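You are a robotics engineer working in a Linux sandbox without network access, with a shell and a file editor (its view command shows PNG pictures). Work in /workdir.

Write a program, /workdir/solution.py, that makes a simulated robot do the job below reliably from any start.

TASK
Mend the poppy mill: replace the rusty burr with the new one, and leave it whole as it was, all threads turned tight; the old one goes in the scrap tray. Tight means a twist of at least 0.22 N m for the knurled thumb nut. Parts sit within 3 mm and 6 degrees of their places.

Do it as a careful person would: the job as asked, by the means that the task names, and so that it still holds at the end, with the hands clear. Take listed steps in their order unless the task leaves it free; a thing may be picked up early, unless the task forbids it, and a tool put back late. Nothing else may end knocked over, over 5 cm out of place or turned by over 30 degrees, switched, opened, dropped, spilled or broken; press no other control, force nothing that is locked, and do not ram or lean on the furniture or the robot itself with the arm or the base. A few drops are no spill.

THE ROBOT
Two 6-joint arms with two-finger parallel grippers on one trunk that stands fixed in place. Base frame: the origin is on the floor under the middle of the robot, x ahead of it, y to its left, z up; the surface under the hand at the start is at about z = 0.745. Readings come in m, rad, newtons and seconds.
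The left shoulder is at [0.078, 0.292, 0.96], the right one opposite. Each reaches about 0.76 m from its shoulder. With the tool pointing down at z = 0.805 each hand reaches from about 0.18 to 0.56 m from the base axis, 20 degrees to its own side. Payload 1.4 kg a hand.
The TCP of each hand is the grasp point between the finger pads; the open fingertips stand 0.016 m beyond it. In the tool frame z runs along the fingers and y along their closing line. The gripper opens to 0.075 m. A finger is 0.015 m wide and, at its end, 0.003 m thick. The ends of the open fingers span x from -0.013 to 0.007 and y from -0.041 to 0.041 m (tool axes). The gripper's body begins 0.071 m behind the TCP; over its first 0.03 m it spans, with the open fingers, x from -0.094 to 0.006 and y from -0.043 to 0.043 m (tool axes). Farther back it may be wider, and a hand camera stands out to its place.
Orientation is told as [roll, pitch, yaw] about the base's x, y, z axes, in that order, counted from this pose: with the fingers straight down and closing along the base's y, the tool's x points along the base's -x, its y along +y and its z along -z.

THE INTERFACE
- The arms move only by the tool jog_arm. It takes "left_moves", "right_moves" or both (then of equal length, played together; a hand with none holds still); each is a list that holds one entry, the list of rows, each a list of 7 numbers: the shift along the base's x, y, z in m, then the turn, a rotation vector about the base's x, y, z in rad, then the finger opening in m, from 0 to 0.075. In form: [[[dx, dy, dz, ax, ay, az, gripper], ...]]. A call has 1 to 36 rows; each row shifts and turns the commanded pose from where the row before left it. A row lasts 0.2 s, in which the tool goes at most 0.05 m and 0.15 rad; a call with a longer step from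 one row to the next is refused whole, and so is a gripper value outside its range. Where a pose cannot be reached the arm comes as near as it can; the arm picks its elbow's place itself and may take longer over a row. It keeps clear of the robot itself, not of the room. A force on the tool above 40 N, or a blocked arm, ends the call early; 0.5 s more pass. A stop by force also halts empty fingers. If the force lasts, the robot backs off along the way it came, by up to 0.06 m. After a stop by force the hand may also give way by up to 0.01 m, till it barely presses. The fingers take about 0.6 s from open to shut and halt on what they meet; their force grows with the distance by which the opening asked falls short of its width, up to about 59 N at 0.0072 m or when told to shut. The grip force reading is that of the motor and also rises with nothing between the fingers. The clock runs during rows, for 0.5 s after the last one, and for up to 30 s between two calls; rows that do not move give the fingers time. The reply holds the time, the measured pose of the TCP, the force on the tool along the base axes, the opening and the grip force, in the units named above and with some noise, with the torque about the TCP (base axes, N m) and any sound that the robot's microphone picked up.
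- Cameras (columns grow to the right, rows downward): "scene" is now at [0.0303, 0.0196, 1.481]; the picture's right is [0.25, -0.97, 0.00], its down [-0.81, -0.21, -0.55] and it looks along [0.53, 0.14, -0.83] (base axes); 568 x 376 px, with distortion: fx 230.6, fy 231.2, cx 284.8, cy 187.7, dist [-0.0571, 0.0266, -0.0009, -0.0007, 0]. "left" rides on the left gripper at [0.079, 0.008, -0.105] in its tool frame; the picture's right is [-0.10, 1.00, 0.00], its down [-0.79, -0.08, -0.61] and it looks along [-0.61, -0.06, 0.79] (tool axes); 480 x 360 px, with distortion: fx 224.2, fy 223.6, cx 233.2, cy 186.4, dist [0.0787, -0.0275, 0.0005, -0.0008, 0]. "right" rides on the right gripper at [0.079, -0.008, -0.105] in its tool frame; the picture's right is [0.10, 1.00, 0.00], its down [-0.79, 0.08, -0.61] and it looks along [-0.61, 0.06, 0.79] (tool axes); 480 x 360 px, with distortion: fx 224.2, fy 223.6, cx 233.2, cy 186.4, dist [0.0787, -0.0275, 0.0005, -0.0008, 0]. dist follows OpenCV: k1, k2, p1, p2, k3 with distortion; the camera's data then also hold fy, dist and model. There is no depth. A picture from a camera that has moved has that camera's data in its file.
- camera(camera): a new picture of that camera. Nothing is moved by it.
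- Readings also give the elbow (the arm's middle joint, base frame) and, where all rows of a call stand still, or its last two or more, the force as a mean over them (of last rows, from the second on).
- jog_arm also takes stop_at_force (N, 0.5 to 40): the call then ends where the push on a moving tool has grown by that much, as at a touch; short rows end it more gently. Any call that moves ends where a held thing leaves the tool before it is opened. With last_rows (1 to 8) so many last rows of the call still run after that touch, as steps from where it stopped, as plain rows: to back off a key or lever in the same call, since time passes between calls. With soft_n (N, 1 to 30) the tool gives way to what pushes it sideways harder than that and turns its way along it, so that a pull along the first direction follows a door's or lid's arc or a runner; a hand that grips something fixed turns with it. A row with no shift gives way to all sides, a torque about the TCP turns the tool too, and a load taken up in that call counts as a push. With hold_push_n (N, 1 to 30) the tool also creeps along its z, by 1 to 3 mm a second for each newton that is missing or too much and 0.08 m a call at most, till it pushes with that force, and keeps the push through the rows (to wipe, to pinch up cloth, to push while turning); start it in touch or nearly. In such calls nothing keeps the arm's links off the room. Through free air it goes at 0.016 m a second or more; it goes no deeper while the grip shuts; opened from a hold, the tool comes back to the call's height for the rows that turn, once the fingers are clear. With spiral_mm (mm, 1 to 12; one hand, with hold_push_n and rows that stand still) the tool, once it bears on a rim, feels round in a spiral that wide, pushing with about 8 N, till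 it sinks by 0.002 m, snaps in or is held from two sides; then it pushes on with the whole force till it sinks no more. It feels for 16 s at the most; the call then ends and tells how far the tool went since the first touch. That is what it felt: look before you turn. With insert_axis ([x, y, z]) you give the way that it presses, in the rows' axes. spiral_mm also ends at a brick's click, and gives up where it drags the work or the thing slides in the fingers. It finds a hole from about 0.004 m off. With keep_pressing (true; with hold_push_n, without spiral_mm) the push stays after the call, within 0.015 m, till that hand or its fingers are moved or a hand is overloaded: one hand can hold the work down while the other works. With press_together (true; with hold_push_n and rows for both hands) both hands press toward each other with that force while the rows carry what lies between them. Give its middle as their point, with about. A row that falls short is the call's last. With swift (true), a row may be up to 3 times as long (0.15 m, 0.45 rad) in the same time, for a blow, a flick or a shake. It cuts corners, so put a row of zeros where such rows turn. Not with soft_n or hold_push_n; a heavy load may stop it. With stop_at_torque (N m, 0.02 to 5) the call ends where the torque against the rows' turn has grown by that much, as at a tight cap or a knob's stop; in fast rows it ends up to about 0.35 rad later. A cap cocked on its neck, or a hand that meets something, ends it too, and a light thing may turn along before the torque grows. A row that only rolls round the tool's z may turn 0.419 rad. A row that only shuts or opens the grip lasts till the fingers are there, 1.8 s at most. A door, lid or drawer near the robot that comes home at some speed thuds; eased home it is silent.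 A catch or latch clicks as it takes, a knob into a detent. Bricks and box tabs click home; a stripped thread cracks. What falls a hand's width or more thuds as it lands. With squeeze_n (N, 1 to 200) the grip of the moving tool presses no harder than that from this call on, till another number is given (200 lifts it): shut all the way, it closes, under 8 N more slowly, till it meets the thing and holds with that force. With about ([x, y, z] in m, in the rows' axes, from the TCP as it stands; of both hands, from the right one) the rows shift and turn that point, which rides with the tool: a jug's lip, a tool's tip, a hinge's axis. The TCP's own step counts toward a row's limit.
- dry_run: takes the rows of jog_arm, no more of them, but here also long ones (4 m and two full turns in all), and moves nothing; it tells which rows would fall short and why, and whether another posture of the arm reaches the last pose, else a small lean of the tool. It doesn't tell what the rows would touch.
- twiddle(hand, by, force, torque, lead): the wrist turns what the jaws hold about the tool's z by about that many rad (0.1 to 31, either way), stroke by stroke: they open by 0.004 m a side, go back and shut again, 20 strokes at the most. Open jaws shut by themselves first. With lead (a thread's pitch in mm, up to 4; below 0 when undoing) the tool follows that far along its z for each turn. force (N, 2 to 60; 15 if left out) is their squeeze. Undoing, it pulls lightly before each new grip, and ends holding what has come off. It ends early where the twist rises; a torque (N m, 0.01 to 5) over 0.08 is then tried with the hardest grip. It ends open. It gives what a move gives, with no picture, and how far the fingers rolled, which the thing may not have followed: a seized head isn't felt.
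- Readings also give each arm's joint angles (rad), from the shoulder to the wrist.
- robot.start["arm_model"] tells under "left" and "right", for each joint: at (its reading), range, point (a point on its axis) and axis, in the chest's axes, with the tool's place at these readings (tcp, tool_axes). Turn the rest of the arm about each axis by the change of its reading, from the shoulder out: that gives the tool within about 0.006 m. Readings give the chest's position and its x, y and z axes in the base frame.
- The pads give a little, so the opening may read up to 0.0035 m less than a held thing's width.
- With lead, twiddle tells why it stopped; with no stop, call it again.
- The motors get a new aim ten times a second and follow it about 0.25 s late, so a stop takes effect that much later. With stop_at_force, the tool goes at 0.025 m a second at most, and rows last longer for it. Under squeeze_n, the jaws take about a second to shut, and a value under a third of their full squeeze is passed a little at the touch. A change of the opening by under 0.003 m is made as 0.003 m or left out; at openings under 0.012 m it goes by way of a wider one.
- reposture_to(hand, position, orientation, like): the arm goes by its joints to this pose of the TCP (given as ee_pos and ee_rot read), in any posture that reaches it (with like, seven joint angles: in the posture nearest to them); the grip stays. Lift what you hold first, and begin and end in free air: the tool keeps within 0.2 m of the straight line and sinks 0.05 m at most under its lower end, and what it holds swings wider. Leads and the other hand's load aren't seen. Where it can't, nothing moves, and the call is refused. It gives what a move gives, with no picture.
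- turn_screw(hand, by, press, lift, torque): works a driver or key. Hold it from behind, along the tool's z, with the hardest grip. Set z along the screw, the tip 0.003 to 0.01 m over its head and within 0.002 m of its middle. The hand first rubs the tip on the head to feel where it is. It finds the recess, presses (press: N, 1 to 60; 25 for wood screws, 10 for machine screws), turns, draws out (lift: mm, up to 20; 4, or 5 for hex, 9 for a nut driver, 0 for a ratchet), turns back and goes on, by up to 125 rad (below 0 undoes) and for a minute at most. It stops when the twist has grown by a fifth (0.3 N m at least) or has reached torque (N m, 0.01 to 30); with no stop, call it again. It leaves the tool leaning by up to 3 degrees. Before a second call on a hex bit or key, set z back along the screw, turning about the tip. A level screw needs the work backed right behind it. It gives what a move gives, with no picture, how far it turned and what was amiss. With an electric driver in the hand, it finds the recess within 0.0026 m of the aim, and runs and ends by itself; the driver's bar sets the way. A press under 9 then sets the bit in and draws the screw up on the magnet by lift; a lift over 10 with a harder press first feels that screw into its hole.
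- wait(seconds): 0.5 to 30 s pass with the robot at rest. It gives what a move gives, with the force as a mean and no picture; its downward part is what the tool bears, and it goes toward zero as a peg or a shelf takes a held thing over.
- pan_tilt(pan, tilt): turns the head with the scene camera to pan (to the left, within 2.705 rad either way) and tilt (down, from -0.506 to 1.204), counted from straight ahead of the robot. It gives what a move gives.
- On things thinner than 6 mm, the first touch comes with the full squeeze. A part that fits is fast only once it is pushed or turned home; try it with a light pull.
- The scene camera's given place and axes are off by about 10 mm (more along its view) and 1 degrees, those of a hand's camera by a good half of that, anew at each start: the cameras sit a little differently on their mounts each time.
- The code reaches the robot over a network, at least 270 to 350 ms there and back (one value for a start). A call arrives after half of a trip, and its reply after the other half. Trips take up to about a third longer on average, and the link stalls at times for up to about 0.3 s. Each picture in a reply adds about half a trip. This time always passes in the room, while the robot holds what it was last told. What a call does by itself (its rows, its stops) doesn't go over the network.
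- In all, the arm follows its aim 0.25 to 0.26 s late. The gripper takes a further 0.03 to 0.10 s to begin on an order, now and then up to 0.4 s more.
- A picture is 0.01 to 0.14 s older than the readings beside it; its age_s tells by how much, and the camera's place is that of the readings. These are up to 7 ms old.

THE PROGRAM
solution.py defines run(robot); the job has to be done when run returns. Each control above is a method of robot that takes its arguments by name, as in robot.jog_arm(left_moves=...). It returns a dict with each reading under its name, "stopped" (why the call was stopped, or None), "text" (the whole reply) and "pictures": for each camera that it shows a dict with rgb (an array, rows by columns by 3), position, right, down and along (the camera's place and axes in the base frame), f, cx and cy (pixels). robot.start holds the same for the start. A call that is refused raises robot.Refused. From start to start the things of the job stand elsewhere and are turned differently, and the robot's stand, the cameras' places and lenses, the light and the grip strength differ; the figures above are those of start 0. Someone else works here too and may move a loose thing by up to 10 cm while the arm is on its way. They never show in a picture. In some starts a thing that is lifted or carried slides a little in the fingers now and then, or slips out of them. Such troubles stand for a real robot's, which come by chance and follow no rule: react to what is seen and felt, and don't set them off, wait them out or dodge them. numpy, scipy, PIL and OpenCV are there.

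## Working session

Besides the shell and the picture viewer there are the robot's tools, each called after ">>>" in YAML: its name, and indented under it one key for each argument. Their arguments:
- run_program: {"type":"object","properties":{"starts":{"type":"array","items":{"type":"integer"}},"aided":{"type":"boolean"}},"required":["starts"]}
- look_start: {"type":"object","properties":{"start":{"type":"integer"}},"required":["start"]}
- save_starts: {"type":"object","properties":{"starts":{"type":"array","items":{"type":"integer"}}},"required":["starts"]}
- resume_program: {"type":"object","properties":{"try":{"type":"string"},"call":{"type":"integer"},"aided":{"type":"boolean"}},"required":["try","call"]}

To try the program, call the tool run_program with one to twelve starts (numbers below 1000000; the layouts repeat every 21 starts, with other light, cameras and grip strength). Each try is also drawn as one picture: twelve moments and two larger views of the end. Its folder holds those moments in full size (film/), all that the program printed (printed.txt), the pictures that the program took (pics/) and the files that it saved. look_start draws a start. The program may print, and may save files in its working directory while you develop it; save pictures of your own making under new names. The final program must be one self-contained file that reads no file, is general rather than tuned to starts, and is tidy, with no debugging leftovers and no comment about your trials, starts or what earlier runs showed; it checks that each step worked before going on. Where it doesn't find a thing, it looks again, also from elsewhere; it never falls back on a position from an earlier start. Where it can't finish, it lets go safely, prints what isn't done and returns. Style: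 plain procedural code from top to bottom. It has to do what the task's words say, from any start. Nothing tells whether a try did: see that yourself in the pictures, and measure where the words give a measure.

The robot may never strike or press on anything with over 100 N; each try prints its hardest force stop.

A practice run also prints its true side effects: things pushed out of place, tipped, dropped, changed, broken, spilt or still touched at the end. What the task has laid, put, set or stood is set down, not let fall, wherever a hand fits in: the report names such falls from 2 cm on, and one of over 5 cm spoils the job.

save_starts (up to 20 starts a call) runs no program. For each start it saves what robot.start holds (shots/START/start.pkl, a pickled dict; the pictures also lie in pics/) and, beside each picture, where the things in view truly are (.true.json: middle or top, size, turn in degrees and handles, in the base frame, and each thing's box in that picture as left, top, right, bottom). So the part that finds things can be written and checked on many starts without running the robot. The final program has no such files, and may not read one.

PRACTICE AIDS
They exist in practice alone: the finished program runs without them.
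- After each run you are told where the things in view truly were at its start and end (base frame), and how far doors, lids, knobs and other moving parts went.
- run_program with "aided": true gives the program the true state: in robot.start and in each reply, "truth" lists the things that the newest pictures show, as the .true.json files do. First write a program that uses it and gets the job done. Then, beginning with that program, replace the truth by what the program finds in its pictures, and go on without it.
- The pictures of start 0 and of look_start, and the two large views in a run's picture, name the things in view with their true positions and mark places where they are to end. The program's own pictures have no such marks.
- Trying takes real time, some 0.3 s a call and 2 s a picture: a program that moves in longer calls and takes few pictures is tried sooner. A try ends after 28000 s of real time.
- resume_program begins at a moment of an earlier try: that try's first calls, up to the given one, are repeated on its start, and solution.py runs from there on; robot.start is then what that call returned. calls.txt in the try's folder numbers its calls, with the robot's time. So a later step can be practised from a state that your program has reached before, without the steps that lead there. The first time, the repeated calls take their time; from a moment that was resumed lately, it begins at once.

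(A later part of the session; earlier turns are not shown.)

```bash
cd /workdir && ls && wc -l src/*.py && cat src/a_base.py
```

```text
__pycache__
cal1.pkl
cal1.py
cal2.py
collect.py
colours.py
colours2.py
d
dev.py
ed.py
fdata.pkl
fing.pkl
fingerba.py
fingerba2.py
fits
go.sh
hooks.py
jumps.py
kin0.py
lay.py
lib0.py
map0.py
millba.py
mock.py
mont.py
mot.py
pics
plt0.py
refit.py
replay.py
runs
shapeba.py
shots
solution.py
src
start0
tab.py
v
vis0.py
x_spiral.py
  485 src/a_base.py
  374 src/b_vision.py
  126 src/c_plan.py
  680 src/d_steps.py
 1665 total
"""Mends the poppy mill.

The left hand takes the mill apart, parks the parts on the table and builds it up again with the
new burr. The right hand takes the rusty burr to the scrap tray.

The arms are soft and their readings are off, so every picture of the mill also corrects a model
of the arm that took it. Heights are counted from the table top, and the place of a hand is its
grip point, just behind the finger tips.
"""
from types import SimpleNamespace

import cv2
import numpy as np
from numpy.linalg import inv, norm, solve
from scipy.spatial.transform import Rotation

MM = 0.001
DEG = np.pi / 180
UP = np.array([0.0, 0.0, 1.0])
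TABLE = 0.745

# The arms. The joints give like springs, and friction keeps them short of their aim.
JOINTS = [0, 1, 3, 4, 5, 6]
SHOULDER, ELBOW = np.eye(6)[1:3]
STIFFNESS = np.array([80.0, 80.0, 80.0, 10.0, 10.0, 10.0])
FRICTION = np.array([0.008, 0.021, 0.019, 0.014, 0.011, 0.009])
LAG = np.array([0.0, 0.0, 0.0, 0.09, 0.09, 0.09])
LEAST_MOVE = np.array([0.0015, 0.003, 0.004, 0.003, 0.003, 0.003])
LOAD_SAG = np.array([0.0, 0.003, 0.003, 0.008, 0.008, 0.0])
ELBOW_LIMIT = 2.6
STAND_FRONT = 0.156
STAND_TOP = 0.135

# Errors of an arm's readings: joint zeros, sag under the reach and under the hand's own weight,
# place of the base, seat of the hand, and a remainder that holds only near one posture.
USUAL_ERRORS = np.r_[np.zeros(6), 0, 0.07, 0, 0.08, 0.04, 0, 0, 0.05, 0.06, 0.03, 0, 0, np.zeros(15)]
ERROR_SPREAD = np.r_[[0.035] * 6, [0.04] * 12, 0.015, 0.015, 0.005, [0.001] * 3, [0.008] * 3,
                     [0.0007] * 3, [0.004] * 3]
REMAINDER = slice(27, 33)

# The hand, in tool axes from the grip point. A finger's outline is given from its pad.
DOWN = np.diag([-1.0, 1.0, -1.0])
GRIP_POINT = np.array([0.0, 0.0, 10.0]) * MM
HAND_MASS = np.array([-40.0, 0.0, -120.0]) * MM
WIDE_OPEN = 0.075
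FINGER = np.array([[-55.9, 2.4, -52.1], [-34.5, 1.0, -27.4], [-15.2, 0.1, -4.0], [-4.8, 0.0, 6.0], [6.0, 0.0, 6.0],
                   [6.0, 2.6, 6.0], [7.3, 6.5, -22.0], [7.8, 15.5, -45.0], [8.1, 20.6, -58.0]]) * MM
FINGER_ROOT = np.array([[9.0, 27.0, -70.0], [9.0, 27.0, -85.0], [-75.0, 3.0, -76.0]]) * MM
RAIL = np.array([[9.0, -70.0, -68.0], [9.0, 70.0, -68.0], [9.0, 70.0, -110.0], [9.0, -70.0, -110.0]]) * MM
BODY = np.r_[np.mgrid[-100:12:7j, -75:75:9j, -66:-65].reshape(3, -1).T,
             np.mgrid[54:104:3j, -28:28:3j, -140:-90:3j].reshape(3, -1).T] * MM

# The mill.
AXLE_TOP = 0.152
AXLE_RADIUS = 0.004
PIN = 0.006
PITCH = 0.00125
FREE_TURNS = 5.6
NUT_GRIP = 0.0105
TWIST = 0.40
BOARD_FLOOR = 0.006
TRAY_FLOOR = 0.004
RUST_ON_RED = np.float32([3, -2, 0])

world = SimpleNamespace()


class Trouble(Exception):
    """A step did not work."""


# ---------------------------------------------------------------- geometry

def turn(vector):
    return cv2.Rodrigues(np.asarray(vector, float))[0]


def turn_of(R):
    return Rotation.from_matrix(R).as_rotvec()


def axes_of(vectors):
    u, _, v = np.linalg.svd(np.array(vectors, float).T)
    return u @ v


def wrap(angle, period=2 * np.pi):
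    return (angle + period / 2) % period - period / 2


def attitude(yaw, lean):
    """Tool axes. With a positive lean the fingers point forward, away from the hand's camera."""
    return turn(yaw * UP) @ turn([0, -lean, 0]) @ DOWN


def yaw_of(R):
    return np.arctan2(-R[0, 1], R[1, 1])


def heading(yaw):
    return np.array([np.cos(yaw), np.sin(yaw), 0.0])


def circle(count, power=2):
    """Points round a unit circle, or with a high power round a square with blunt corners."""
    angles = np.arange(count) * 2 * np.pi / count
    points = np.c_[np.cos(angles), np.sin(angles), np.zeros(count)]
    return points / norm(points, power, axis=1)[:, None]


def subdivide(corners, count):
    """Evenly spread points on each stretch between corners, and the way the line runs at each."""
    steps = np.diff(corners, axis=0)
    shares = (np.arange(count)[:, None] + 0.5) / count
    return (corners[:-1, None] + shares * steps[:, None]).reshape(-1, 3), np.repeat(steps, count, axis=0)


def both_fingers(points, opening):
    points = points + [0, opening / 2, 0]
    return np.r_[points, points * [1, -1, 1]]


# ---------------------------------------------------------------- the things of the job

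def make_thing(name, bands, hue, seat=0, grip=0, width=0, bore=None, marks=None, extras=(), power=2, weight=0):
    """Sizes in mm, weight in N. A band is a cone (low radius, low z, high radius, high z) and an extra is one
    that stands out along the thing's x. The bore is a radius and the z of its mouth. The hue weighs log
    colours to tell the table from the thing."""
    return SimpleNamespace(name=name, bands=np.array(bands) * MM, hue=np.array(hue, np.float32), seat=seat * MM,
                           grip=grip * MM, width=width * MM, bore=bore and np.array(bore) * MM, marks=marks, power=power,
                           extras=[(np.array([x, 0, 0]) * MM, np.array(band) * MM) for x, band in extras],
                           weight=weight, p=None, R=np.eye(3), doubt=0.0, place="table")


def rings(centres, radius, z):
    """Small level circles along a thing's x, as points and tangents."""
    unit = circle(12)
    points = np.concatenate([unit * radius + [x, 0, z] for x in centres]) * MM
    return points, np.tile(np.cross(UP, unit), (len(centres), 1))


def crank_marks():
    sides = [subdivide(np.array([[18.0, y, 45.0], [56.0, y, 45.0]]) * MM, 10) for y in (-7.0, 7.0)]
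    return tuple(np.concatenate(column) for column in zip(*sides, rings([70], 11.5, 78), rings([70], 12, 58)))


def make_things():
    crank = [(x, (9, 40, 9, 46)) for x in (22, 34, 46, 58)] + [(70, (13, 44, 13, 80))]
    burr = dict(bands=[(27, 0, 27, 12)], seat=42, grip=11.5, width=54, bore=(4.5, 12), marks=rings([-16, 16], 2.7, 12),
                weight=2.6)
    world.foot = make_thing("mill", [(67.3, 7.2, 67.9, 29.2)], (3, -3, 0),
                            marks=rings([-16, 16], 2, 49))
    world.old = make_thing("rusty burr", hue=(-3, 4, 0), **burr)
    world.new = make_thing("new burr", hue=(0, 0, -3), **burr)
    world.runner = make_thing("runner", [(27, 0, 27, 14)], (3, 0, -1.5), 54, 12.5, 54, (4.5, 14), rings([-16, 16], 2, 20),
                              weight=3.0)
    world.hopper = make_thing("hopper", [(24, 0, 24, 8), (24, 8, 29.1, 36.3), (15.5, 36.3, 15.5, 48)], (1, -3, 4),
                              68, 25, 57, (4.4, 46.4), crank_marks(), extras=crank, weight=5.0)
    world.collar = make_thing("collar", [(12, 0, 12, 12)], (0, 0, -4), 116, 12, 24, (5, 12), weight=0.3)
    world.nut = make_thing("nut", [(17.8, 4, 17.8, 14)], (0, -2, 3), 128, 12, 35, (4, 14), weight=0.8)
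    world.cap = make_thing("cap", [(8.8, 0, 8.4, 15.5)], (2, 0, 0), 143, 12.5, 18)
    world.tray = make_thing("scrap tray", [(55.5, 4, 55, 21.5)], (-2, 2, 0), power=12)
    world.stack = [world.old, world.runner, world.hopper, world.collar, world.nut, world.cap]
    world.things = [world.foot, world.tray, world.new] + world.stack
    for part in world.stack:
        part.place = "mill"
    world.crank_yaw = None
    world.board = None
    world.cap_fast = True


def mill_shape():
    """The foot with the parts that are on it and what shows of the axle, as one thing."""
    bands = list(world.foot.bands) + [np.array([18, 29.2, 18, 42]) * MM]
    extras = []
    for part in world.stack:
        lift = np.array([0, part.p[2], 0, part.p[2]])
        bands += list(part.bands + lift)
        extras += [(part.R @ middle, band + lift) for middle, band in part.extras if world.crank_yaw is not None]
    if bands[-1][3] < AXLE_TOP:
        bands.append([AXLE_RADIUS, bands[-1][3], AXLE_RADIUS, AXLE_TOP - 0.4 * MM])
    return SimpleNamespace(bands=np.array(bands), extras=extras, p=world.foot.p, R=np.eye(3), bore=None, power=2)


def move_mill(p):
    world.foot.p = np.array([p[0], p[1], 0.0])
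    for part in world.stack:
        part.p = world.foot.p + (part.seat if part.p is None else part.p[2]) * UP


def in_tray(thing):
    return thing is world.old and np.abs((thing.p - world.tray.p) @ world.tray.R)[:2].max() < 0.027


def cones(thing):
    """The middle of each cone of a thing in its own axes, with the cone's band."""
    return [(np.zeros(3), band) for band in thing.bands] + thing.extras


def cone_points(middle, band, power=2):
    unit = circle(24, power)
    return middle + np.r_[unit * band[0] + band[1] * UP, unit * band[2] + band[3] * UP]


# ---------------------------------------------------------------- model of an arm

def make_arm(start, name, side):
    model = start["arm_model"][name]
    origin = np.array(start["chest position"]) - TABLE * UP
    axis = np.array(model["axis"])[JOINTS]
    low, high = np.array(model["range"])[JOINTS].T
    high[2] = min(high[2], ELBOW_LIMIT)
    return SimpleNamespace(name=name, side=side, at=np.array(model["at"])[JOINTS], low=low, high=high,
                           point=np.array(model["point"])[JOINTS] + origin, axis=axis / norm(axis, axis=1)[:, None],
                           tcp=np.array(model["tcp"]) + origin, tool=axes_of(model["tool_axes"]),
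                           errors=USUAL_ERRORS.copy(), doubt=np.diag(ERROR_SPREAD ** 2),
                           friction=FRICTION.copy(), bias=np.zeros(6), opening=WIDE_OPEN,
                           part=None, load=0.0, checked_at=None)


def forward(arm, q):
    """Pose and Jacobian of the TCP as the robot reckons them."""
    R, shift, axes, points = np.eye(3), np.zeros(3), [], []
    for axis, point, angle in zip(arm.axis, arm.point, q - arm.at):
        axes.append(R @ axis)
        points.append(R @ point + shift)
        R = R @ turn(axis * angle)
        shift = points[-1] - R @ point
    p = R @ arm.tcp + shift
    return p, R @ arm.tool, np.c_[np.cross(axes, p - np.array(points)), axes].T


def sag_loads(arm, q):
    _, R, J = forward(arm, q)
    return -J[2], J[3:].T @ np.cross(UP, R @ HAND_MASS)


def true_pose(arm, q):
    """Pose and Jacobian of the grip point, with the arm's known errors taken out."""
    errors = arm.errors
    reach, wrist = sag_loads(arm, q)
    p, R, J = forward(arm, q + errors[0:6] + (errors[6:12] + LOAD_SAG * arm.load) * reach + errors[12:18] * wrist)
    lever = R @ (GRIP_POINT + errors[21:24])
    J[:3] += np.cross(J[3:].T, lever).T
    return p + lever + errors[18:21] + errors[27:30], turn(errors[30:33]) @ R @ turn(errors[24:27]), J


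def error_slopes(arm):
    """How the hand's shift and turn depend on each of the arm's errors."""
    _, R, J = true_pose(arm, arm.q)
    reach, wrist = sag_loads(arm, arm.q)
    return np.c_[J, J * reach, J * wrist, np.eye(6, 3), np.kron(np.eye(2), R), np.eye(6)]


def bearing(arm, p):
    return np.arctan2(p[1] - arm.point[0, 1], p[0] - arm.point[0, 0])


def joints_for(arm, p, R, q=None):
    """Joint readings that truly give a pose, and the angle by which they stay within their ranges."""
    if q is None:
        out = bearing(arm, p)
        q = np.array([-arm.side * out, 0.6, 1.6, 1.0, 1.57, arm.side * wrap(yaw_of(R) - out)])
    for _ in range(20):
        p_now, R_now, J = true_pose(arm, q)
        miss = np.r_[p - p_now, turn_of(R @ R_now.T)]
        if np.abs(miss).max() < 5e-5:
            return q, min((q - arm.low).min(), (arm.high - q).min())
        step = solve(J.T @ J + 1e-5 * np.eye(6), J.T @ miss)
        q = q + step * min(1.0, 0.4 / np.abs(step).max())
    return q, -1.0


def set_joints(arm, q):
    arm.q = q
    arm.p, arm.R, _ = true_pose(arm, q)
    if arm.part:
        arm.part.p, arm.part.R = arm.p + arm.R @ arm.hold_p, arm.R @ arm.hold_R


def read(reply):
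    """Take over the readings. The tool's pose is read more finely than the joints, so both count."""
    weights = np.repeat([10.0, 1.0], 3)
    for arm in (world.left, world.right):
        q = np.array(reply[arm.name + "_joint angles"])[JOINTS]
        p, R, J = forward(arm, q)
        R_read = Rotation.from_euler("xyz", reply[arm.name + "_ee_rot"]).as_matrix() @ DOWN
        miss = np.r_[reply[arm.name + "_ee_pos"] - TABLE * UP - p, turn_of(R_read @ R.T)] * weights
        J = J * weights[:, None]
        set_joints(arm, q + solve(J.T @ J + np.eye(6), J.T @ miss))
        arm.width = reply[arm.name + "_width"]
    heard = reply.get("text", "").partition("heard:")[2].partition("\n")[0]
    world.cap_fast = "snap" in heard or (world.cap_fast and "pop" not in heard)


# ---------------------------------------------------------------- motion

def find_aim(arm, reply):
    """After a pose out of reach the robot's aim is not known, so aim it at where the hand is."""
    try:
        world.robot.reposture_to(hand=arm.name, position=reply[arm.name + "_ee_pos"], orientation=reply[arm.name + "_ee_rot"],
                                 like=reply[arm.name + "_joint angles"])
    except world.robot.Refused:
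        pass


def send(arm, commands, **options):
    """Play joint commands, one a row."""
    commands = np.clip(commands, arm.low + 0.01, arm.high + 0.05 * ELBOW - 0.01)
    p, R, _ = forward(arm, arm.command)
    rows = []
    for q in commands:
        p_next, R_next, _ = forward(arm, q)
        step = np.r_[p_next - p, turn_of(R_next @ R.T)].round(7)
        count = int(max(norm(step[:3]) / 0.049, norm(step[3:]) / 0.148) / (3 if options.get("swift") else 1)) + 1
        rows += [(step / count).tolist() + [float(arm.opening)]] * count
        p, R = p_next, R_next
    arm.command = commands[-1]
    for begin in range(0, len(rows), 36):
        reply = world.robot.jog_arm(**{arm.name + "_moves": [rows[begin:begin + 36]]}, **options)
        read(reply)
        short = "out of reach" in reply["text"]
        if short:
            find_aim(arm, reply)
        if short or reply["stopped"]:
            arm.command = arm.q
            break
    if arm.part and arm.width < arm.part.width - 0.006:
        part, arm.part, arm.load = arm.part, None, 0.0
        part.place = "lost"
        raise Trouble(f"the {part.name} slipped out of the fingers")
    if short or reply["stopped"]:
        raise Trouble(f"the {arm.name} arm was stopped")


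def aim_for(arm, q, push=0.0):
    """The aim that holds the arm in a posture while it bears its load and pushes down with a force."""
    weight = arm.part.weight if arm.part else 0.0
    return q + arm.bias + (weight - push) * forward(arm, q)[2][2] / STIFFNESS


def drive(arm, path, push=0.0, free=True, **options):
    """Follow a joint path, each joint led by its friction, and end by pushing down with a force.
    Moves through free air also teach how much lead each joint needs. Gives the way each joint last went."""
    start = anchor = arm.q
    padded = np.vstack([start, path, path[-1]])
    way, commands = np.zeros(6), []
    for behind, q, ahead in zip(padded, path, padded[2:]):
        moved = np.abs(q - anchor) > LEAST_MOVE
        way, anchor = np.where(moved, np.sign(q - anchor), way), np.where(moved, q, anchor)
        commands.append(aim_for(arm, q) + arm.friction * way + LAG * (ahead - behind) / 0.4)
    commands.append(aim_for(arm, path[-1], push) + arm.friction * way)
    arm.load = arm.part.weight if arm.part and push <= 0 else 0.0
    send(arm, commands, **options)
    if free and not push:
        short = np.clip(path[-1] - arm.q, -0.01, 0.01) * (np.abs(arm.q - start) > 0.02)
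        arm.bias = arm.bias + 0.3 * short
        arm.friction = np.clip(arm.friction + 0.2 * short * way, 0.5 * FRICTION, 2 * FRICTION)
    return way


def creep(arm, change, last_way):
    """Move joints by small amounts. One that goes on the way it last went needs no new lead."""
    way = np.sign(change)
    fresh = aim_for(arm, arm.q) + change + 0.7 * arm.friction * way
    send(arm, [np.where(way * last_way > 0, arm.command + 0.9 * change, fresh)])
    return way


def rock(arm, push):
    """Work a held part along the axle: rock the wrist while pushing."""
    angles = np.arange(12) * np.pi / 4
    sway = np.c_[np.zeros((12, 3)), np.cos(angles), np.sin(angles), np.sin(1.5 * angles)]
    send(arm, aim_for(arm, arm.q, push) + sway * (arm.friction + 0.025))


def press(arm, push):
    """Push down, with the arm eased each time to where the held part leads it, till it sinks no more."""
    for _ in range(6):
        height = arm.p[2]
        drive(arm, [arm.q], push=push)
        if arm.p[2] > height - MM:
            return


def pace(arm, path, step, swing=0.25):
    """Spread a joint path over rows of at most that step and swing, with a soft start and end."""
    poses = [forward(arm, q) for q in path]
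    lengths = np.cumsum([0] + [max(norm(b[0] - a[0]) / step, norm(turn_of(b[1] @ a[1].T)) / swing, 1e-9)
                               for a, b in zip(poses, poses[1:])])
    count = int(1.5 * lengths[-1]) + 1
    times = np.arange(1, count + 1) / count
    reached = (times - np.sin(2 * np.pi * times) / (4 * np.pi)) * lengths[-1]
    return [np.array([np.interp(length, lengths, column) for column in np.transpose(path)]) for length in reached]


def line(arm, p, R):
    """Joint path that takes the hand straight to a pose."""
    swing = turn_of(R @ arm.R.T)
    count = int(max(norm(p - arm.p) / 0.02, norm(swing) / 0.1)) + 1
    path = [arm.q]
    for share in np.arange(1, count + 1) / count:
        q, room = joints_for(arm, arm.p + share * (p - arm.p), turn(share * swing) @ arm.R, path[-1])
        if room < -0.05:
            raise Trouble(f"the {arm.name} hand cannot reach")
        path.append(q)
    return path


def column(arm, q, top):
    """Joint path straight up from a posture to a height, or as far as the arm reaches."""
    p, R, _ = true_pose(arm, q)
    path = [q]
    while p[2] < top - MM:
        p = p + min(0.008, top - p[2]) * UP
        q, room = joints_for(arm, p, R, q)
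        if room < 0.015:
            break
        path.append(q)
    return path


def go(arm, p, R, step=0.04, **options):
    return drive(arm, pace(arm, line(arm, p, R), step, 0.13), **options)


def travel(arm, p, R):
    """Go up, across above everything on the table, and down to a pose."""
    goal, room = joints_for(arm, p, R)
    if room < 0:
        raise Trouble(f"the {arm.name} hand cannot reach")
    top = AXLE_TOP + 0.028 + (arm.part.grip if arm.part else 0.012)
    rise, sink = column(arm, arm.q, top), column(arm, goal, top)[::-1]
    legs = [leg for leg in (rise, np.linspace(rise[-1], sink[0], 12), sink) if len(leg) > 1]
    drive(arm, [q for leg in legs for q in pace(arm, leg, 0.06)], swift=True)


def nudge(arm, p, tolerance, leeway=1.2 * MM):
    """Close in on a point with the wrist while friction holds the other joints. The shoulder helps
    where the height is off by more than the leeway."""
    way, R = np.zeros(6), arm.R
    for _ in range(6):
        miss = p - arm.p
        level = abs(miss[2]) < leeway
        if (level and norm(miss[:2]) < tolerance) or norm(turn_of(arm.R @ R.T)) > 2.5 * DEG:
            return
        J = true_pose(arm, arm.q)[2][:3]
        change = np.zeros(6)
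        if level:
            change[3:5] = solve(J[:2, 3:5], miss[:2])
        else:
            change[[1, 3, 4]] = solve(J[:, [1, 3, 4]], miss)
        way = creep(arm, change * (np.abs(change) * norm(J, axis=0) > 0.6 * tolerance), way)


def dip(arm, depth, push=0.0):
    """Lower or raise the hand by the shoulder alone, which keeps it closest to its spot."""
    change = -depth / true_pose(arm, arm.q)[2][2, 1] * SHOULDER
    drive(arm, pace(arm, [arm.q, arm.q + change], 0.004), push=push, free=False)


def go_exactly(arm, p, R, tolerance, step=0.04):
    way = go(arm, p, R, step)
    for _ in range(3):
        if norm(p - arm.p) < 0.004 and norm(turn_of(R @ arm.R.T)) < 0.02:
            break
        change = joints_for(arm, p, R, arm.q)[0] - arm.q
        way = creep(arm, change * (np.abs(change) > LEAST_MOVE), way)
    nudge(arm, p, tolerance)


def reach_down(arm, p, R):
    """Line the hand up a little above a point, with the finger tips clear of the table, and sink to it."""
    arc = true_pose(arm, joints_for(arm, p, R, arm.q)[0])[2][:3, 1]
    go_exactly(arm, p + 0.005 * arc / arc[2], R, 1.5 * MM, step=0.02)
    way = np.zeros(6)
    for _ in range(4):
        if arm.p[2] > p[2] + MM:
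            way = creep(arm, (p[2] - arm.p[2]) / arc[2] * SHOULDER, way)


def set_fingers(arm, opening):
    """Work the fingers, with the arm relaxed where it stands."""
    arm.opening = min(opening, WIDE_OPEN)
    send(arm, [arm.q + arm.bias])
```

```bash
cd /workdir && cat src/b_vision.py
```

```text
# ---------------------------------------------------------------- pictures

def make_view(picture):
    rgb = picture["rgb"].astype(np.float32)
    return SimpleNamespace(rgb=rgb, logs=np.log(rgb + 12), mask=np.zeros(rgb.shape[:2], np.uint8),
                           focus=np.array([picture["f"], picture.get("fy", picture["f"])]),
                           centre=np.array([picture["cx"], picture["cy"]]), dist=picture.get("dist", np.zeros(5)),
                           p=picture["position"] - TABLE * UP,
                           R=axes_of([picture["right"], picture["down"], picture["along"]]))


def pixels(view, points):
    local = (points - view.p) @ view.R
    x, y = np.moveaxis(local[..., :2] / np.maximum(local[..., 2:], MM), -1, 0)
    k1, k2, p1, p2, k3 = view.dist
    r2 = np.minimum(x * x + y * y, 2.2)
    scale = 1 + r2 * (k1 + r2 * (k2 + r2 * k3))
    bent = np.stack([x * scale + 2 * p1 * x * y + p2 * (r2 + 2 * x * x),
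                     y * scale + p1 * (r2 + 2 * y * y) + 2 * p2 * x * y], -1)
    return bent * view.focus + view.centre


def sample(image, uv):
    flat = uv.reshape(len(uv), -1, 2).astype(np.float32)
    values = cv2.remap(image, flat, None, cv2.INTER_LINEAR, borderMode=cv2.BORDER_REPLICATE)
    return values.reshape(uv.shape[:-1] + image.shape[2:])


def covered_by(mask, uv):
    """The mask's value at these pixels; all outside the picture counts as fully covered."""
    u, v = np.moveaxis(np.round(uv).astype(int), -1, 0)
    height, width = mask.shape
    inside = (u > 2) & (v > 2) & (u < width - 3) & (v < height - 3)
    return np.where(inside, mask[v * inside, u * inside], 255)


def paint(mask, view, points, value=255, convex=True):
    if ((points - view.p) @ view.R[:, 2]).min() > 0.002:
        corners = np.round(np.clip(pixels(view, points), -3000, 3000)).astype(np.int32)
        corners = cv2.convexHull(corners) if convex else corners
        cv2.fillPoly(mask, [corners], value)
        cv2.polylines(mask, [corners], True, value, 5)


def altered(original, **changes):
    return SimpleNamespace(**{**vars(original), **changes})


def masked(view, things):
    """The view with these things blanked out."""
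    result = altered(view, mask=view.mask.copy())
    for thing in things:
        for middle, band in cones(thing):
            paint(result.mask, view, thing.p + cone_points(middle, band, thing.power) @ thing.R.T)
    return result


def look_from_head():
    return make_view(world.robot.camera(camera="scene")["pictures"]["scene"])


def place_view(arm, view):
    view.p, view.R = arm.p + arm.R @ arm.camera_p, arm.R @ arm.camera_R


def look(arm):
    """A picture of the hand's camera with the hand blanked out. The wrist may have crept on since
    the last reading; the camera's stated axes tell by how much."""
    view = make_view(world.robot.camera(camera=arm.name)["pictures"][arm.name])
    _, R, J = forward(arm, arm.q)
    set_joints(arm, arm.q + np.r_[0, 0, 0, solve(J[3:, 3:], turn_of(view.R @ arm.stated_camera_R.T @ R.T))])
    place_view(arm, view)
    finger = subdivide(np.r_[FINGER, FINGER_ROOT, FINGER[:1]], 8)[0]
    for shape in np.split(both_fingers(finger, arm.width), 2) + [subdivide(np.r_[RAIL, RAIL[:1]], 12)[0]]:
        paint(view.mask, view, arm.p + shape @ arm.R.T, convex=False)
    return view


# ---------------------------------------------------------------- fitting outlines

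def trace(view, points, tangents, outward, pivot):
    """Edge points in a picture: pixel, outward normal, and how the pixel moves with a shift of the
    points and a turn about the pivot."""
    uv = pixels(view, points)
    moves = np.stack([pixels(view, points + 1e-5 * axis) - uv for axis in np.eye(3)], -1) / 1e-5
    along = np.einsum("nij,nj->ni", moves, tangents)
    normal = along[:, ::-1] * [1, -1] / (norm(along, axis=1)[:, None] + 1e-12)
    normal *= np.where(np.einsum("ni,nij,nj->n", normal, moves, outward) < 0, -1, 1)[:, None]
    return SimpleNamespace(points=points, uv=uv, normal=normal, tint=np.zeros((len(uv), 3)),
                           slope=np.concatenate([moves, np.cross((points - pivot)[:, None], moves)], -1))


def select(edges, chosen):
    return SimpleNamespace(**{name: values[chosen] for name, values in vars(edges).items()})


def outline(view, thing, change=np.zeros(6)):
    """The edges of a thing that show in a view, after a change of its pose (shift and turn).
    Each has the number of its band; those within the thing's silhouette are flagged as inner."""
    p, R = thing.p + change[:3], turn(change[3:]) @ thing.R
    eye = (view.p - p) @ R
    cover, pieces = np.zeros_like(view.mask), []
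    for level, (r0, z0, r1, z1) in enumerate(thing.bands):
        unit = circle(int(np.clip(r1 / (0.55 * MM), 36, 96)), thing.power)
        low, high, tangent = unit * r0 + z0 * UP, unit * r1 + z1 * UP, np.roll(unit, -1, 0) - np.roll(unit, 1, 0)
        paint(cover, view, p + np.r_[low, high] @ R.T, level)
        facing = (np.cross(tangent, high - low) * (eye - low)).sum(1)
        near = facing > 0
        walls = np.flatnonzero(near != np.roll(near, 1))
        walls -= np.abs(facing[walls - 1]) < np.abs(facing[walls])
        if level == 0 or r0 > thing.bands[level - 1, 2] + MM or z0 > thing.bands[level - 1, 3] + MM:
            pieces.append((low[near], tangent[near], level, False))
        pieces.append((high[~near], tangent[~near], level, False))
        pieces += [(*subdivide(np.array([low[i], high[i]]), int((z1 - z0) / (3 * MM))), level, False) for i in walls]
        if thing.bore is not None and not (thing.bands[level + 1:, 0] > r1 - MM).any():
            pieces.append((high[near], tangent[near], level, True))
    for middle, band in thing.extras:
        paint(cover, view, p + cone_points(middle, band) @ R.T, int(np.searchsorted(thing.bands[:, 3], band[1])))
    if thing.bore is not None:
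        pieces.append((circle(12) * thing.bore[0] + thing.bore[1] * UP, np.cross(UP, circle(12)), level, True))
    points, tangents = (np.concatenate([piece[i] for piece in pieces]) for i in (0, 1))
    edges = trace(view, p + points @ R.T, tangents @ R.T, points * [1, 1, 0] @ R.T, p)
    edges.level, edges.inner = (np.concatenate([[piece[i]] * len(piece[0]) for piece in pieces]) for i in (2, 3))
    edges.inner = edges.inner > 0
    edges.shown = covered_by(np.maximum(cover, view.mask), edges.uv) <= edges.level
    return edges


def edge_strength(steps, tint):
    """A step in colour counts along the edge's tint, or by its size where the edge has none."""
    return np.where(tint.any(-1), np.maximum((steps * tint).sum(-1), 0), norm(steps, axis=-1))


def find_edges(view, edges, window):
    """How far along its normal the best edge lies from each point, and how strong that edge is."""
    offsets = np.arange(-window - 1.5, window + 1.6, 0.5)
    beside = np.array([-1.0, 0.0, 1.0])[:, None] * (edges.normal[:, ::-1] * [-1, 1])[:, None, None]
    across = offsets[:, None, None] * edges.normal[:, None, None]
    profile = sample(view.rgb, edges.uv[:, None, None] + across + beside).mean(2)
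    strength, offsets = edge_strength(profile[:, 4:] - profile[:, :-4], edges.tint[:, None]), offsets[3:-3]
    before, here, after = strength[:, :-2], strength[:, 1:-1], strength[:, 2:]
    score = ((here >= before) & (here > after)) * here * np.exp(-0.5 * (offsets / window) ** 2)
    best = np.arange(len(score)), score.argmax(1)
    bend = np.minimum(before[best] - 2 * here[best] + after[best], -1e-6)
    return offsets[best[1]] + 0.25 * (before[best] - after[best]) / bend, here[best] * (score[best] > 0)


def refine(view, edges_at, doubt, change, windows):
    """Draw edges onto those of the picture. Gives the change of pose, the doubt left in it, and
    the share of the edges that the picture bears out."""
    doubt_left, share = doubt, 0.0
    for window in windows:
        edges = edges_at(change)
        if len(edges.uv) < 8:
            return change, doubt, 0.0
        offset, strength = find_edges(view, edges, window)
        slope = np.einsum("ni,nij->nj", edges.normal, edges.slope)
        found = strength > np.where(edges.tint.any(1), 8, 14)
        offset = np.where(found, offset, 0) + slope @ change
        for _ in range(4):
            miss = offset - slope @ change
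            weights = found / (1 + (4 * miss / window) ** 2) / 0.5 ** 2
            doubt_left = inv(inv(doubt) + slope.T @ (weights[:, None] * slope))
            change = doubt_left @ slope.T @ (weights * offset)
        share = np.mean(found & (np.abs(offset - slope @ change) < 1))
    return change, doubt_left, share


def scatter(view, edges, doubt):
    """The change of pose, among many within the doubt, that puts most points on edges."""
    random = np.random.default_rng(0)
    root, best = np.linalg.cholesky(doubt), np.zeros(6)
    for spread, gap in ((1.3, 2.0), (0.5, 1.5), (0.2, 1.0)) if len(edges.uv) else ():
        trials = best + spread * np.r_[np.zeros((1, 6)), random.normal(size=(700, 6))]
        uv = edges.uv + np.einsum("nij,tj->tni", edges.slope, trials @ root.T)
        steps = sample(view.rgb, uv + gap * edges.normal) - sample(view.rgb, uv - gap * edges.normal)
        score = np.tanh(edge_strength(steps, edges.tint) / 60).mean(1) - 0.003 * (trials ** 2).sum(1)
        best = trials[score.argmax()]
    return root @ best


def fit(view, thing, doubt):
    """Fit a thing whose pose is nearly known. Gives the share of edges seen, with place and axes."""
    def edges_at(change):
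        edges = outline(view, thing, change)
        return select(edges, edges.shown)

    change, _, share = refine(view, edges_at, doubt, scatter(view, edges_at(np.zeros(6)), doubt), (3, 2, 2))
    return share, thing.p + change[:3], turn(change[3:]) @ thing.R


def sweep(view, thing, reach):
    """Slide a thing's silhouette over the table, within a reach in x and y.
    Gives the best score, which is at most 1, with its place and axes."""
    pixel = norm(thing.p - view.p) / view.focus[0]
    gap = max(1.5, 0.14 * thing.bands[:, 2].max() / pixel)
    xs, ys = (np.linspace(-r, r, 2 * int(r / (0.7 * gap * pixel)) + 3) for r in np.ones(2) * reach)
    tone = cv2.GaussianBlur(view.logs @ thing.hue, (0, 0), gap / 3)
    best = -1.0, thing.p, thing.R
    for yaw in np.arange(0, 90, 90 if thing.power == 2 else 10) * DEG:
        edges = outline(view, thing, np.r_[0, 0, 0, yaw * UP])
        edges = select(edges, ~edges.inner & (edges.level < 2))
        for x in xs:
            shifts = np.c_[np.full(len(ys), x), ys, np.zeros(len(ys))]
            uv = pixels(view, edges.points + shifts[:, None])
            contrast = sample(tone, uv + gap * edges.normal) - sample(tone, uv - gap * edges.normal)
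            shown = covered_by(view.mask, uv) == 0
            score = (np.tanh(np.maximum(contrast, -0.3)) * shown).sum(1) / np.maximum(shown.sum(1), 0.55 * len(edges.uv))
            if score.max() > best[0]:
                best = score.max(), thing.p + shifts[score.argmax()], turn(yaw * UP) @ thing.R
    return best


def measure_yaw(view, thing, span):
    """Turn a thing about its axis, by up to the span, to where its marks lie on edges.
    Gives how well they stand out there, or 0 if they do not."""
    points, tangents = thing.marks
    angles = np.arange(-np.pi, np.pi, DEG)
    scores = []
    for angle in angles:
        R = thing.R @ turn(angle * UP)
        edges = trace(view, thing.p + points @ R.T, tangents @ R.T, points, thing.p)
        steps = sample(view.rgb, edges.uv + edges.normal) - sample(view.rgb, edges.uv - edges.normal)
        shown = covered_by(view.mask, edges.uv) == 0
        scores.append((np.tanh(norm(steps, axis=1) / 70) * shown).sum() / max(shown.sum(), 0.5 * len(shown)))
    scores = np.array(scores) - np.median(scores)
    best = np.where(np.abs(angles) <= span, scores, -1).argmax()
    if scores[best] < 0.12:
        return 0.0
    around = np.arange(-6, 7)
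    weights = np.maximum(scores[(best + around) % len(scores)] - 0.6 * scores[best], 0)
    thing.R = thing.R @ turn((angles[best] + np.average(around, weights=weights) * DEG) * UP)
    return scores[best]


# ---------------------------------------------------------------- what the pictures tell

def calibrate_camera(arm):
    """Find how the hand's camera truly sits by the outline of the open fingers."""
    view = look(arm)
    view.p, view.R = arm.camera_p, arm.camera_R
    points, tangents = (values[3:] for values in subdivide(FINGER, 6))
    points, tangents = both_fingers(points, arm.width), np.r_[tangents, tangents * [1, -1, 1]]

    def edges_at(change):
        moved = view.p + change[:3] + (points - view.p) @ turn(change[3:]).T
        edges = trace(view, moved, tangents, tangents, view.p)
        along = pixels(view, moved + 0.01 * tangents) - edges.uv
        edges.normal = along[:, ::-1] * [1, -1] * np.sign(points[:, 1:2]) / norm(along, axis=1)[:, None]
        edges.tint[:] = 0.58
        return edges

    edges = edges_at(np.zeros(6))
    tone = cv2.GaussianBlur(view.logs.mean(2), (0, 0), 2.0)
    shifts = np.mgrid[-16:17, -10:11, -18:19:2].reshape(3, -1).T * MM @ view.R.T
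    uv = pixels(view, points + shifts[:, None])
    score = np.clip(sample(tone, uv + edges.normal) - sample(tone, uv - edges.normal), -0.05, 0.15).mean(1)
    doubt = np.diag(np.repeat([0.01, 0.008], 3) ** 2)
    change, _, share = refine(view, edges_at, doubt, np.r_[shifts[score.argmax()], 0, 0, 0], (5, 3, 2, 2))
    if share > 0.6:
        back = turn(-change[3:])
        arm.camera_p, arm.camera_R = arm.camera_p - back @ change[:3], back @ arm.camera_R
    return share > 0.6


def forget_remainder(arm):
    """What was learnt of the arm's errors near one posture fades as the arm leaves that posture."""
    fade = np.ones(len(arm.errors))
    fade[REMAINDER] = 0.0 if arm.checked_at is None else np.exp(-norm(arm.q - arm.checked_at) / 0.6)
    arm.errors = arm.errors * fade
    arm.doubt = arm.doubt * np.outer(fade, fade) + np.diag((1 - fade ** 2) * (ERROR_SPREAD * (2.5 if arm.part else 1)) ** 2)
    set_joints(arm, arm.q)


def fit_upright(view, thing, shape, doubt, rough, rough_doubt):
    """Fit a thing from a rough start. The foot and the tray have strong edges within their outline,
    so where the fit is poor it is tried again from one that goes by their hue alone."""
    plain = thing in (world.foot, world.tray)

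    def edges_at(change, levels=99):
        edges = outline(view, shape, change)
        edges.tint[edges.level == 0] = plain * thing.hue / norm(thing.hue)
        return select(edges, edges.shown & (edges.level < levels) & ((edges.level != 1) | (not plain)))

    def fit_from(start, doubt_left, *_):
        return refine(view, edges_at, doubt, start + scatter(view, edges_at(start), 2 * doubt_left), (3, 2, 2))

    fits, rim = [fit_from(rough, rough_doubt)], edges_at(rough, 1)
    if plain and len(rim.uv) and fits[0][2] < 0.9:
        tone = view.logs @ thing.hue
        tone = np.clip(tone - np.median(sample(tone, rim.uv + 12 * rim.normal)), -0.9, 0)
        for image in (view.rgb, tone[..., None] * 30 * thing.hue):
            fits.append(fit_from(*refine(altered(view, rgb=image), lambda change: edges_at(change, 1), doubt, rough, (10, 5, 3))))
    return max(fits, key=lambda result: result[2])


def on_board(view, thing):
    """Whether a thing is seen against the blue of the spares board rather than against wood."""
    edges = outline(view, thing)
    edges = select(edges, edges.shown & ~edges.inner)
    return len(edges.uv) > 0 and np.percentile(sample(view.logs, edges.uv + 4 * edges.normal) @ [1, 0, -1], 30) < -0.05


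def sight(arm, view, thing, reach=0.0):
    """Find a thing that stands on the table, where it was or within a reach of that. The fit
    corrects both the thing's place and the arm's errors. Tells whether the thing was seen."""
    forget_remainder(arm)
    place_view(arm, view)
    others = [mill_shape() if other is world.foot else other for other in world.things
              if other is not thing and other.place in ("table", "hand") and not (other is world.tray and in_tray(thing))]
    clear = masked(view, others)
    slopes = -error_slopes(arm)
    slopes[:3] += np.cross(slopes[3:].T, thing.p - arm.p).T
    arm_doubt = slopes @ arm.doubt @ slopes.T
    span = reach + 3 * np.sqrt(arm_doubt[0, 0] + arm_doubt[1, 1] + thing.doubt ** 2) + 0.004
    score, p, R = sweep(clear, altered(thing, hue=RUST_ON_RED) if in_tray(thing) else thing, span)
    if score < (0.35 if norm(p - thing.p) < 0.012 else 0.55):
        return False
    if thing is world.new and on_board(clear, altered(thing, p=p)) != (thing.p[2] > 0):
        thing.p = np.r_[thing.p[:2], BOARD_FLOOR - thing.p[2]]
        _, p, R = sweep(clear, thing, span + 0.01)

    across = np.c_[np.linalg.svd([p - view.p])[2][1:], np.zeros((2, 3))]
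    offset, blur = across[:, :3] @ (p - thing.p), (0.1 * thing.bands[0, 0] + 0.7 * MM) ** 2 * np.eye(2)
    own = np.diag(np.square([thing.doubt, thing.doubt, 0.1 * thing.doubt, 0, 0, 5 * DEG * (thing.power > 2)]) + 1e-10)
    if reach and offset @ solve(across @ (arm_doubt + own) @ across.T + blur, offset) > 16:
        own[0, 0] = own[1, 1] = reach ** 2
    doubt = arm_doubt + own
    gain = doubt @ across.T @ inv(across @ doubt @ across.T + blur)
    shape = mill_shape() if thing is world.foot else altered(thing, R=R)
    change, doubt_left, share = fit_upright(clear, thing, shape, doubt, gain @ offset, doubt - gain @ across @ doubt)
    if share < 0.55 or change @ solve(doubt, change) > 60:
        return False

    gain = arm.doubt @ slopes.T @ inv(doubt)
    arm.errors = arm.errors + gain @ change
    arm.doubt = arm.doubt - gain @ (doubt - doubt_left) @ gain.T
    arm.checked_at = arm.q
    set_joints(arm, arm.q)
    place_view(arm, view)
    moved = own @ solve(doubt, change)
    thing.p, thing.R, thing.doubt = thing.p + moved[:3] * [1, 1, 0], turn(moved[5] * UP) @ R, min(thing.doubt, 3 * MM)
    move_mill(world.foot.p)
    return True


def sight_held(arm, view):
    """Measure how the held part sits between the fingers, unless it still shows where it was.
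    A new tilt is taken only if it explains the picture much better. The crank's weight can swing
    the hopper far round. Tells whether the part was seen."""
    part = arm.part
    closing, axis = arm.R[:, 1], part.R[:, 2]
    axes = np.kron(np.eye(2), np.c_[np.cross(closing, axis), closing, axis])
    roll = 1.5 if part.extras else 0.1

    def fit_within(shift, tilt, swing=0.0):
        spread = np.array([shift * MM, min(shift, 0.6 + roll / 2) * MM, shift * MM / 2, min(tilt, roll) * DEG, tilt * DEG, 0.1 * DEG])
        R = part.R @ turn([0, swing * DEG, 0])
        swung = altered(part, p=part.p + part.bands[:2, 3].max() * (axis - R[:, 2]), R=R)
        return fit(view, swung, axes @ np.diag(spread ** 2) @ axes.T)

    if arm.hold_share and fit_within(0.02, 0.02)[0] > arm.hold_share - 0.15:
        return True
    share, p, R = fit_within(2.5, roll)
    if share < max(0.72 if part.extras else 0.55, arm.hold_share - 0.2):
        others = [fit_within(7.0, 6.0, swing) for swing in ((0, 15, 30, 45, 60) if part.extras else (0,))]
        share, p, R = max([(share, p, R)] + [other for other in others if other[0] > share + 0.15], key=lambda result: result[0])
    if share < max(0.55, arm.hold_share - 0.25):
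        return False
    arm.hold_p, arm.hold_R, arm.hold_share = arm.R.T @ (p - arm.p), arm.R.T @ R, share
    set_joints(arm, arm.q)
    return True
```

```bash
cd /workdir && cat src/c_plan.py
```

```text
# ---------------------------------------------------------------- choosing attitudes and spots

def obstacles(ignored):
    """Upright cylinders (x, y, radius, top) round all that stands on the table but the ignored
    things. Of an ignored mill the crank's knob still counts."""
    solids = [(thing, cones(thing)) for thing in world.things
              if thing.place == "table" and thing is not world.foot and thing not in ignored]
    mill = mill_shape()
    solids.append((mill, mill.extras[-1:] if world.foot in ignored else cones(mill)))
    rows = [[*(thing.p + thing.R @ middle)[:2], max(r0, r1) * (1 if thing.power == 2 else 1.35), thing.p[2] + top]
            for thing, parts in solids for middle, (r0, _, r1, top) in parts]
    return np.array(rows + [[*world.board[:2], 0.115, 0.012]] * (world.new not in ignored)).reshape(-1, 4)


def clearance(points, cylinders):
    beside = norm(points[:, None, :2] - cylinders[:, :2], axis=2) - cylinders[:, 2]
    return np.maximum(beside, points[:, 2:] - cylinders[:, 3]).min(initial=1.0)


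def opening_for(part):
    return min(part.width + 0.022, WIDE_OPEN)


def hand_points(opening):
    return np.r_[BODY, both_fingers(subdivide(np.r_[FINGER, FINGER_ROOT], 3)[0], opening)]


def room_to_stand(arm, q, hand):
    """How far the hand is from the robot's own stand, as the robot reckons it."""
    p, R, _ = forward(arm, q)
    points = p + (GRIP_POINT + hand) @ R.T
    return points[points[:, 2] < STAND_TOP, 0].min(initial=1.0) - STAND_FRONT


def attitudes(arm, part, place, choices, on_mill=False):
    """Those of the choices (yaw, lean) in which the hand can take a part at a place and lift it
    straight up without touching anything else, roomy ones first. More room is asked for where the
    part is yet to be laid, as it may come to lie a little off."""
    spare = 0.0 if on_mill or place is part.p else 0.008
    cylinders = obstacles([part, world.foot] if on_mill else [part])
    hand = hand_points(opening_for(part))
    p = place + part.grip * UP
    top = (AXLE_TOP + 0.009 if on_mill else 0.09) + part.grip
    cramped = []
    for yaw, lean in choices:
        R = attitude(yaw, lean)
        if abs(wrap(yaw - bearing(arm, p))) > 120 * DEG or clearance(p + hand @ R.T, cylinders) < 0.006 + spare:
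            continue
        q, room_above = joints_for(arm, np.r_[p[:2], top], R)
        q, room = joints_for(arm, p, R, q) if room_above > 0 else (q, 0.0)
        if room_to_stand(arm, q, hand) < spare:
            continue
        room = min(room, room_above) - 5 * spare
        if room > 0.1:
            yield yaw, lean
        elif room > 0.01:
            cramped.append((-room, yaw, lean))
    for _, yaw, lean in sorted(cramped):
        yield yaw, lean


def first(options, what):
    for option in options:
        return option
    raise Trouble(f"there is no way to {what}")


def sideways(arm, p, leans):
    """Choices with the hand turned across the arm, where it reaches far although it leans back."""
    yaws = (95, 100, 104, 107, 110, 112, 114, 85, 70, -95, -104, -110, 50, -70, 25, -50, 0, -25)
    return [(bearing(arm, p) + yaw * DEG, lean) for lean in leans for yaw in yaws]


def ahead(arm, p, leans):
    yaws = (0, 15, -15, 30, -30, 50, -50, 70, -70, 90, -90)
    return [(bearing(arm, p) + yaw * DEG, lean) for yaw in yaws for lean in leans]


def mill_attitude(part):
    """The hopper is held with the crank between the fingers. For all else the hand leans back, so
    that the axle passes in front of it and the camera looks down along the axle."""
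    arm, place = world.left, world.foot.p + part.seat * UP
    choices = sideways(arm, place, np.array([-20, -26]) * DEG)
    if part is world.hopper:
        choices = [(yaw_of(part.R if part.place == "mill" else world.runner.R) + (side + skew) * DEG, lean * DEG)
                   for skew in (0, 10, -10, 22, -22) for lean in (0, 8, -10, 15, -20, 22, 28) for side in (0, 180)]
    return first(attitudes(arm, part, place, choices, True), f"reach the {part.name} on the mill")


def free_spots(part, near):
    """Places on the bare table in front of the mill with room for a part and the fingers, nearest first.
    The tall hopper stays out of the hand's way at the mill, and all stays off the spot for the right hand."""
    cylinders = obstacles([])
    if part is not world.old and world.old.place == "mill":
        cylinders = np.r_[cylinders, [[*world.handover[:2], 0.11 if part.extras else 0.04, 1]]]
    if part.extras:
        cylinders = np.r_[cylinders, [[*world.foot.p[:2], 0.15, 1]]]
    spots = np.mgrid[0.26:0.43:0.02, -0.16:0.47:0.02, 0:1].reshape(3, -1).T
    spots = spots[np.argsort(norm(spots - near, axis=1))]
    return [spot for spot in spots if clearance(spot[None] - UP, cylinders) > part.width / 2 + 0.04]


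def gaze(arm, target, yaw, lean, height):
    """Bring the hand to where its camera sees a point just short of the finger tips, or as near
    to that as the arm reaches. The yaw is counted from the arm's own direction."""
    out = bearing(arm, target)
    R = attitude(out + yaw, lean)
    beside = np.array([0.018, 0.0, 0.0])
    ray = R @ (beside - arm.camera_p)
    p = target - R @ beside
    p = p + ray * (height - p[2]) / ray[2]
    hand, cylinders = hand_points(WIDE_OPEN), obstacles([])
    for shift in sorted(np.arange(-0.4, 0.15, 0.01), key=abs):
        place = p + shift * heading(out)
        while clearance(place + hand @ R.T, cylinders) < 0.012:
            place = place + 0.01 * UP
        q, room = joints_for(arm, place, R)
        if room > 0.05 and room_to_stand(arm, q, hand) > 0.01:
            return travel(arm, place, R)
    raise Trouble(f"the {arm.name} hand finds no place to look from")


def rest(arm):
    travel(arm, np.array([0.24, 0.47 * arm.side, 0.22]), attitude(0.6 * arm.side, 0.1))
```

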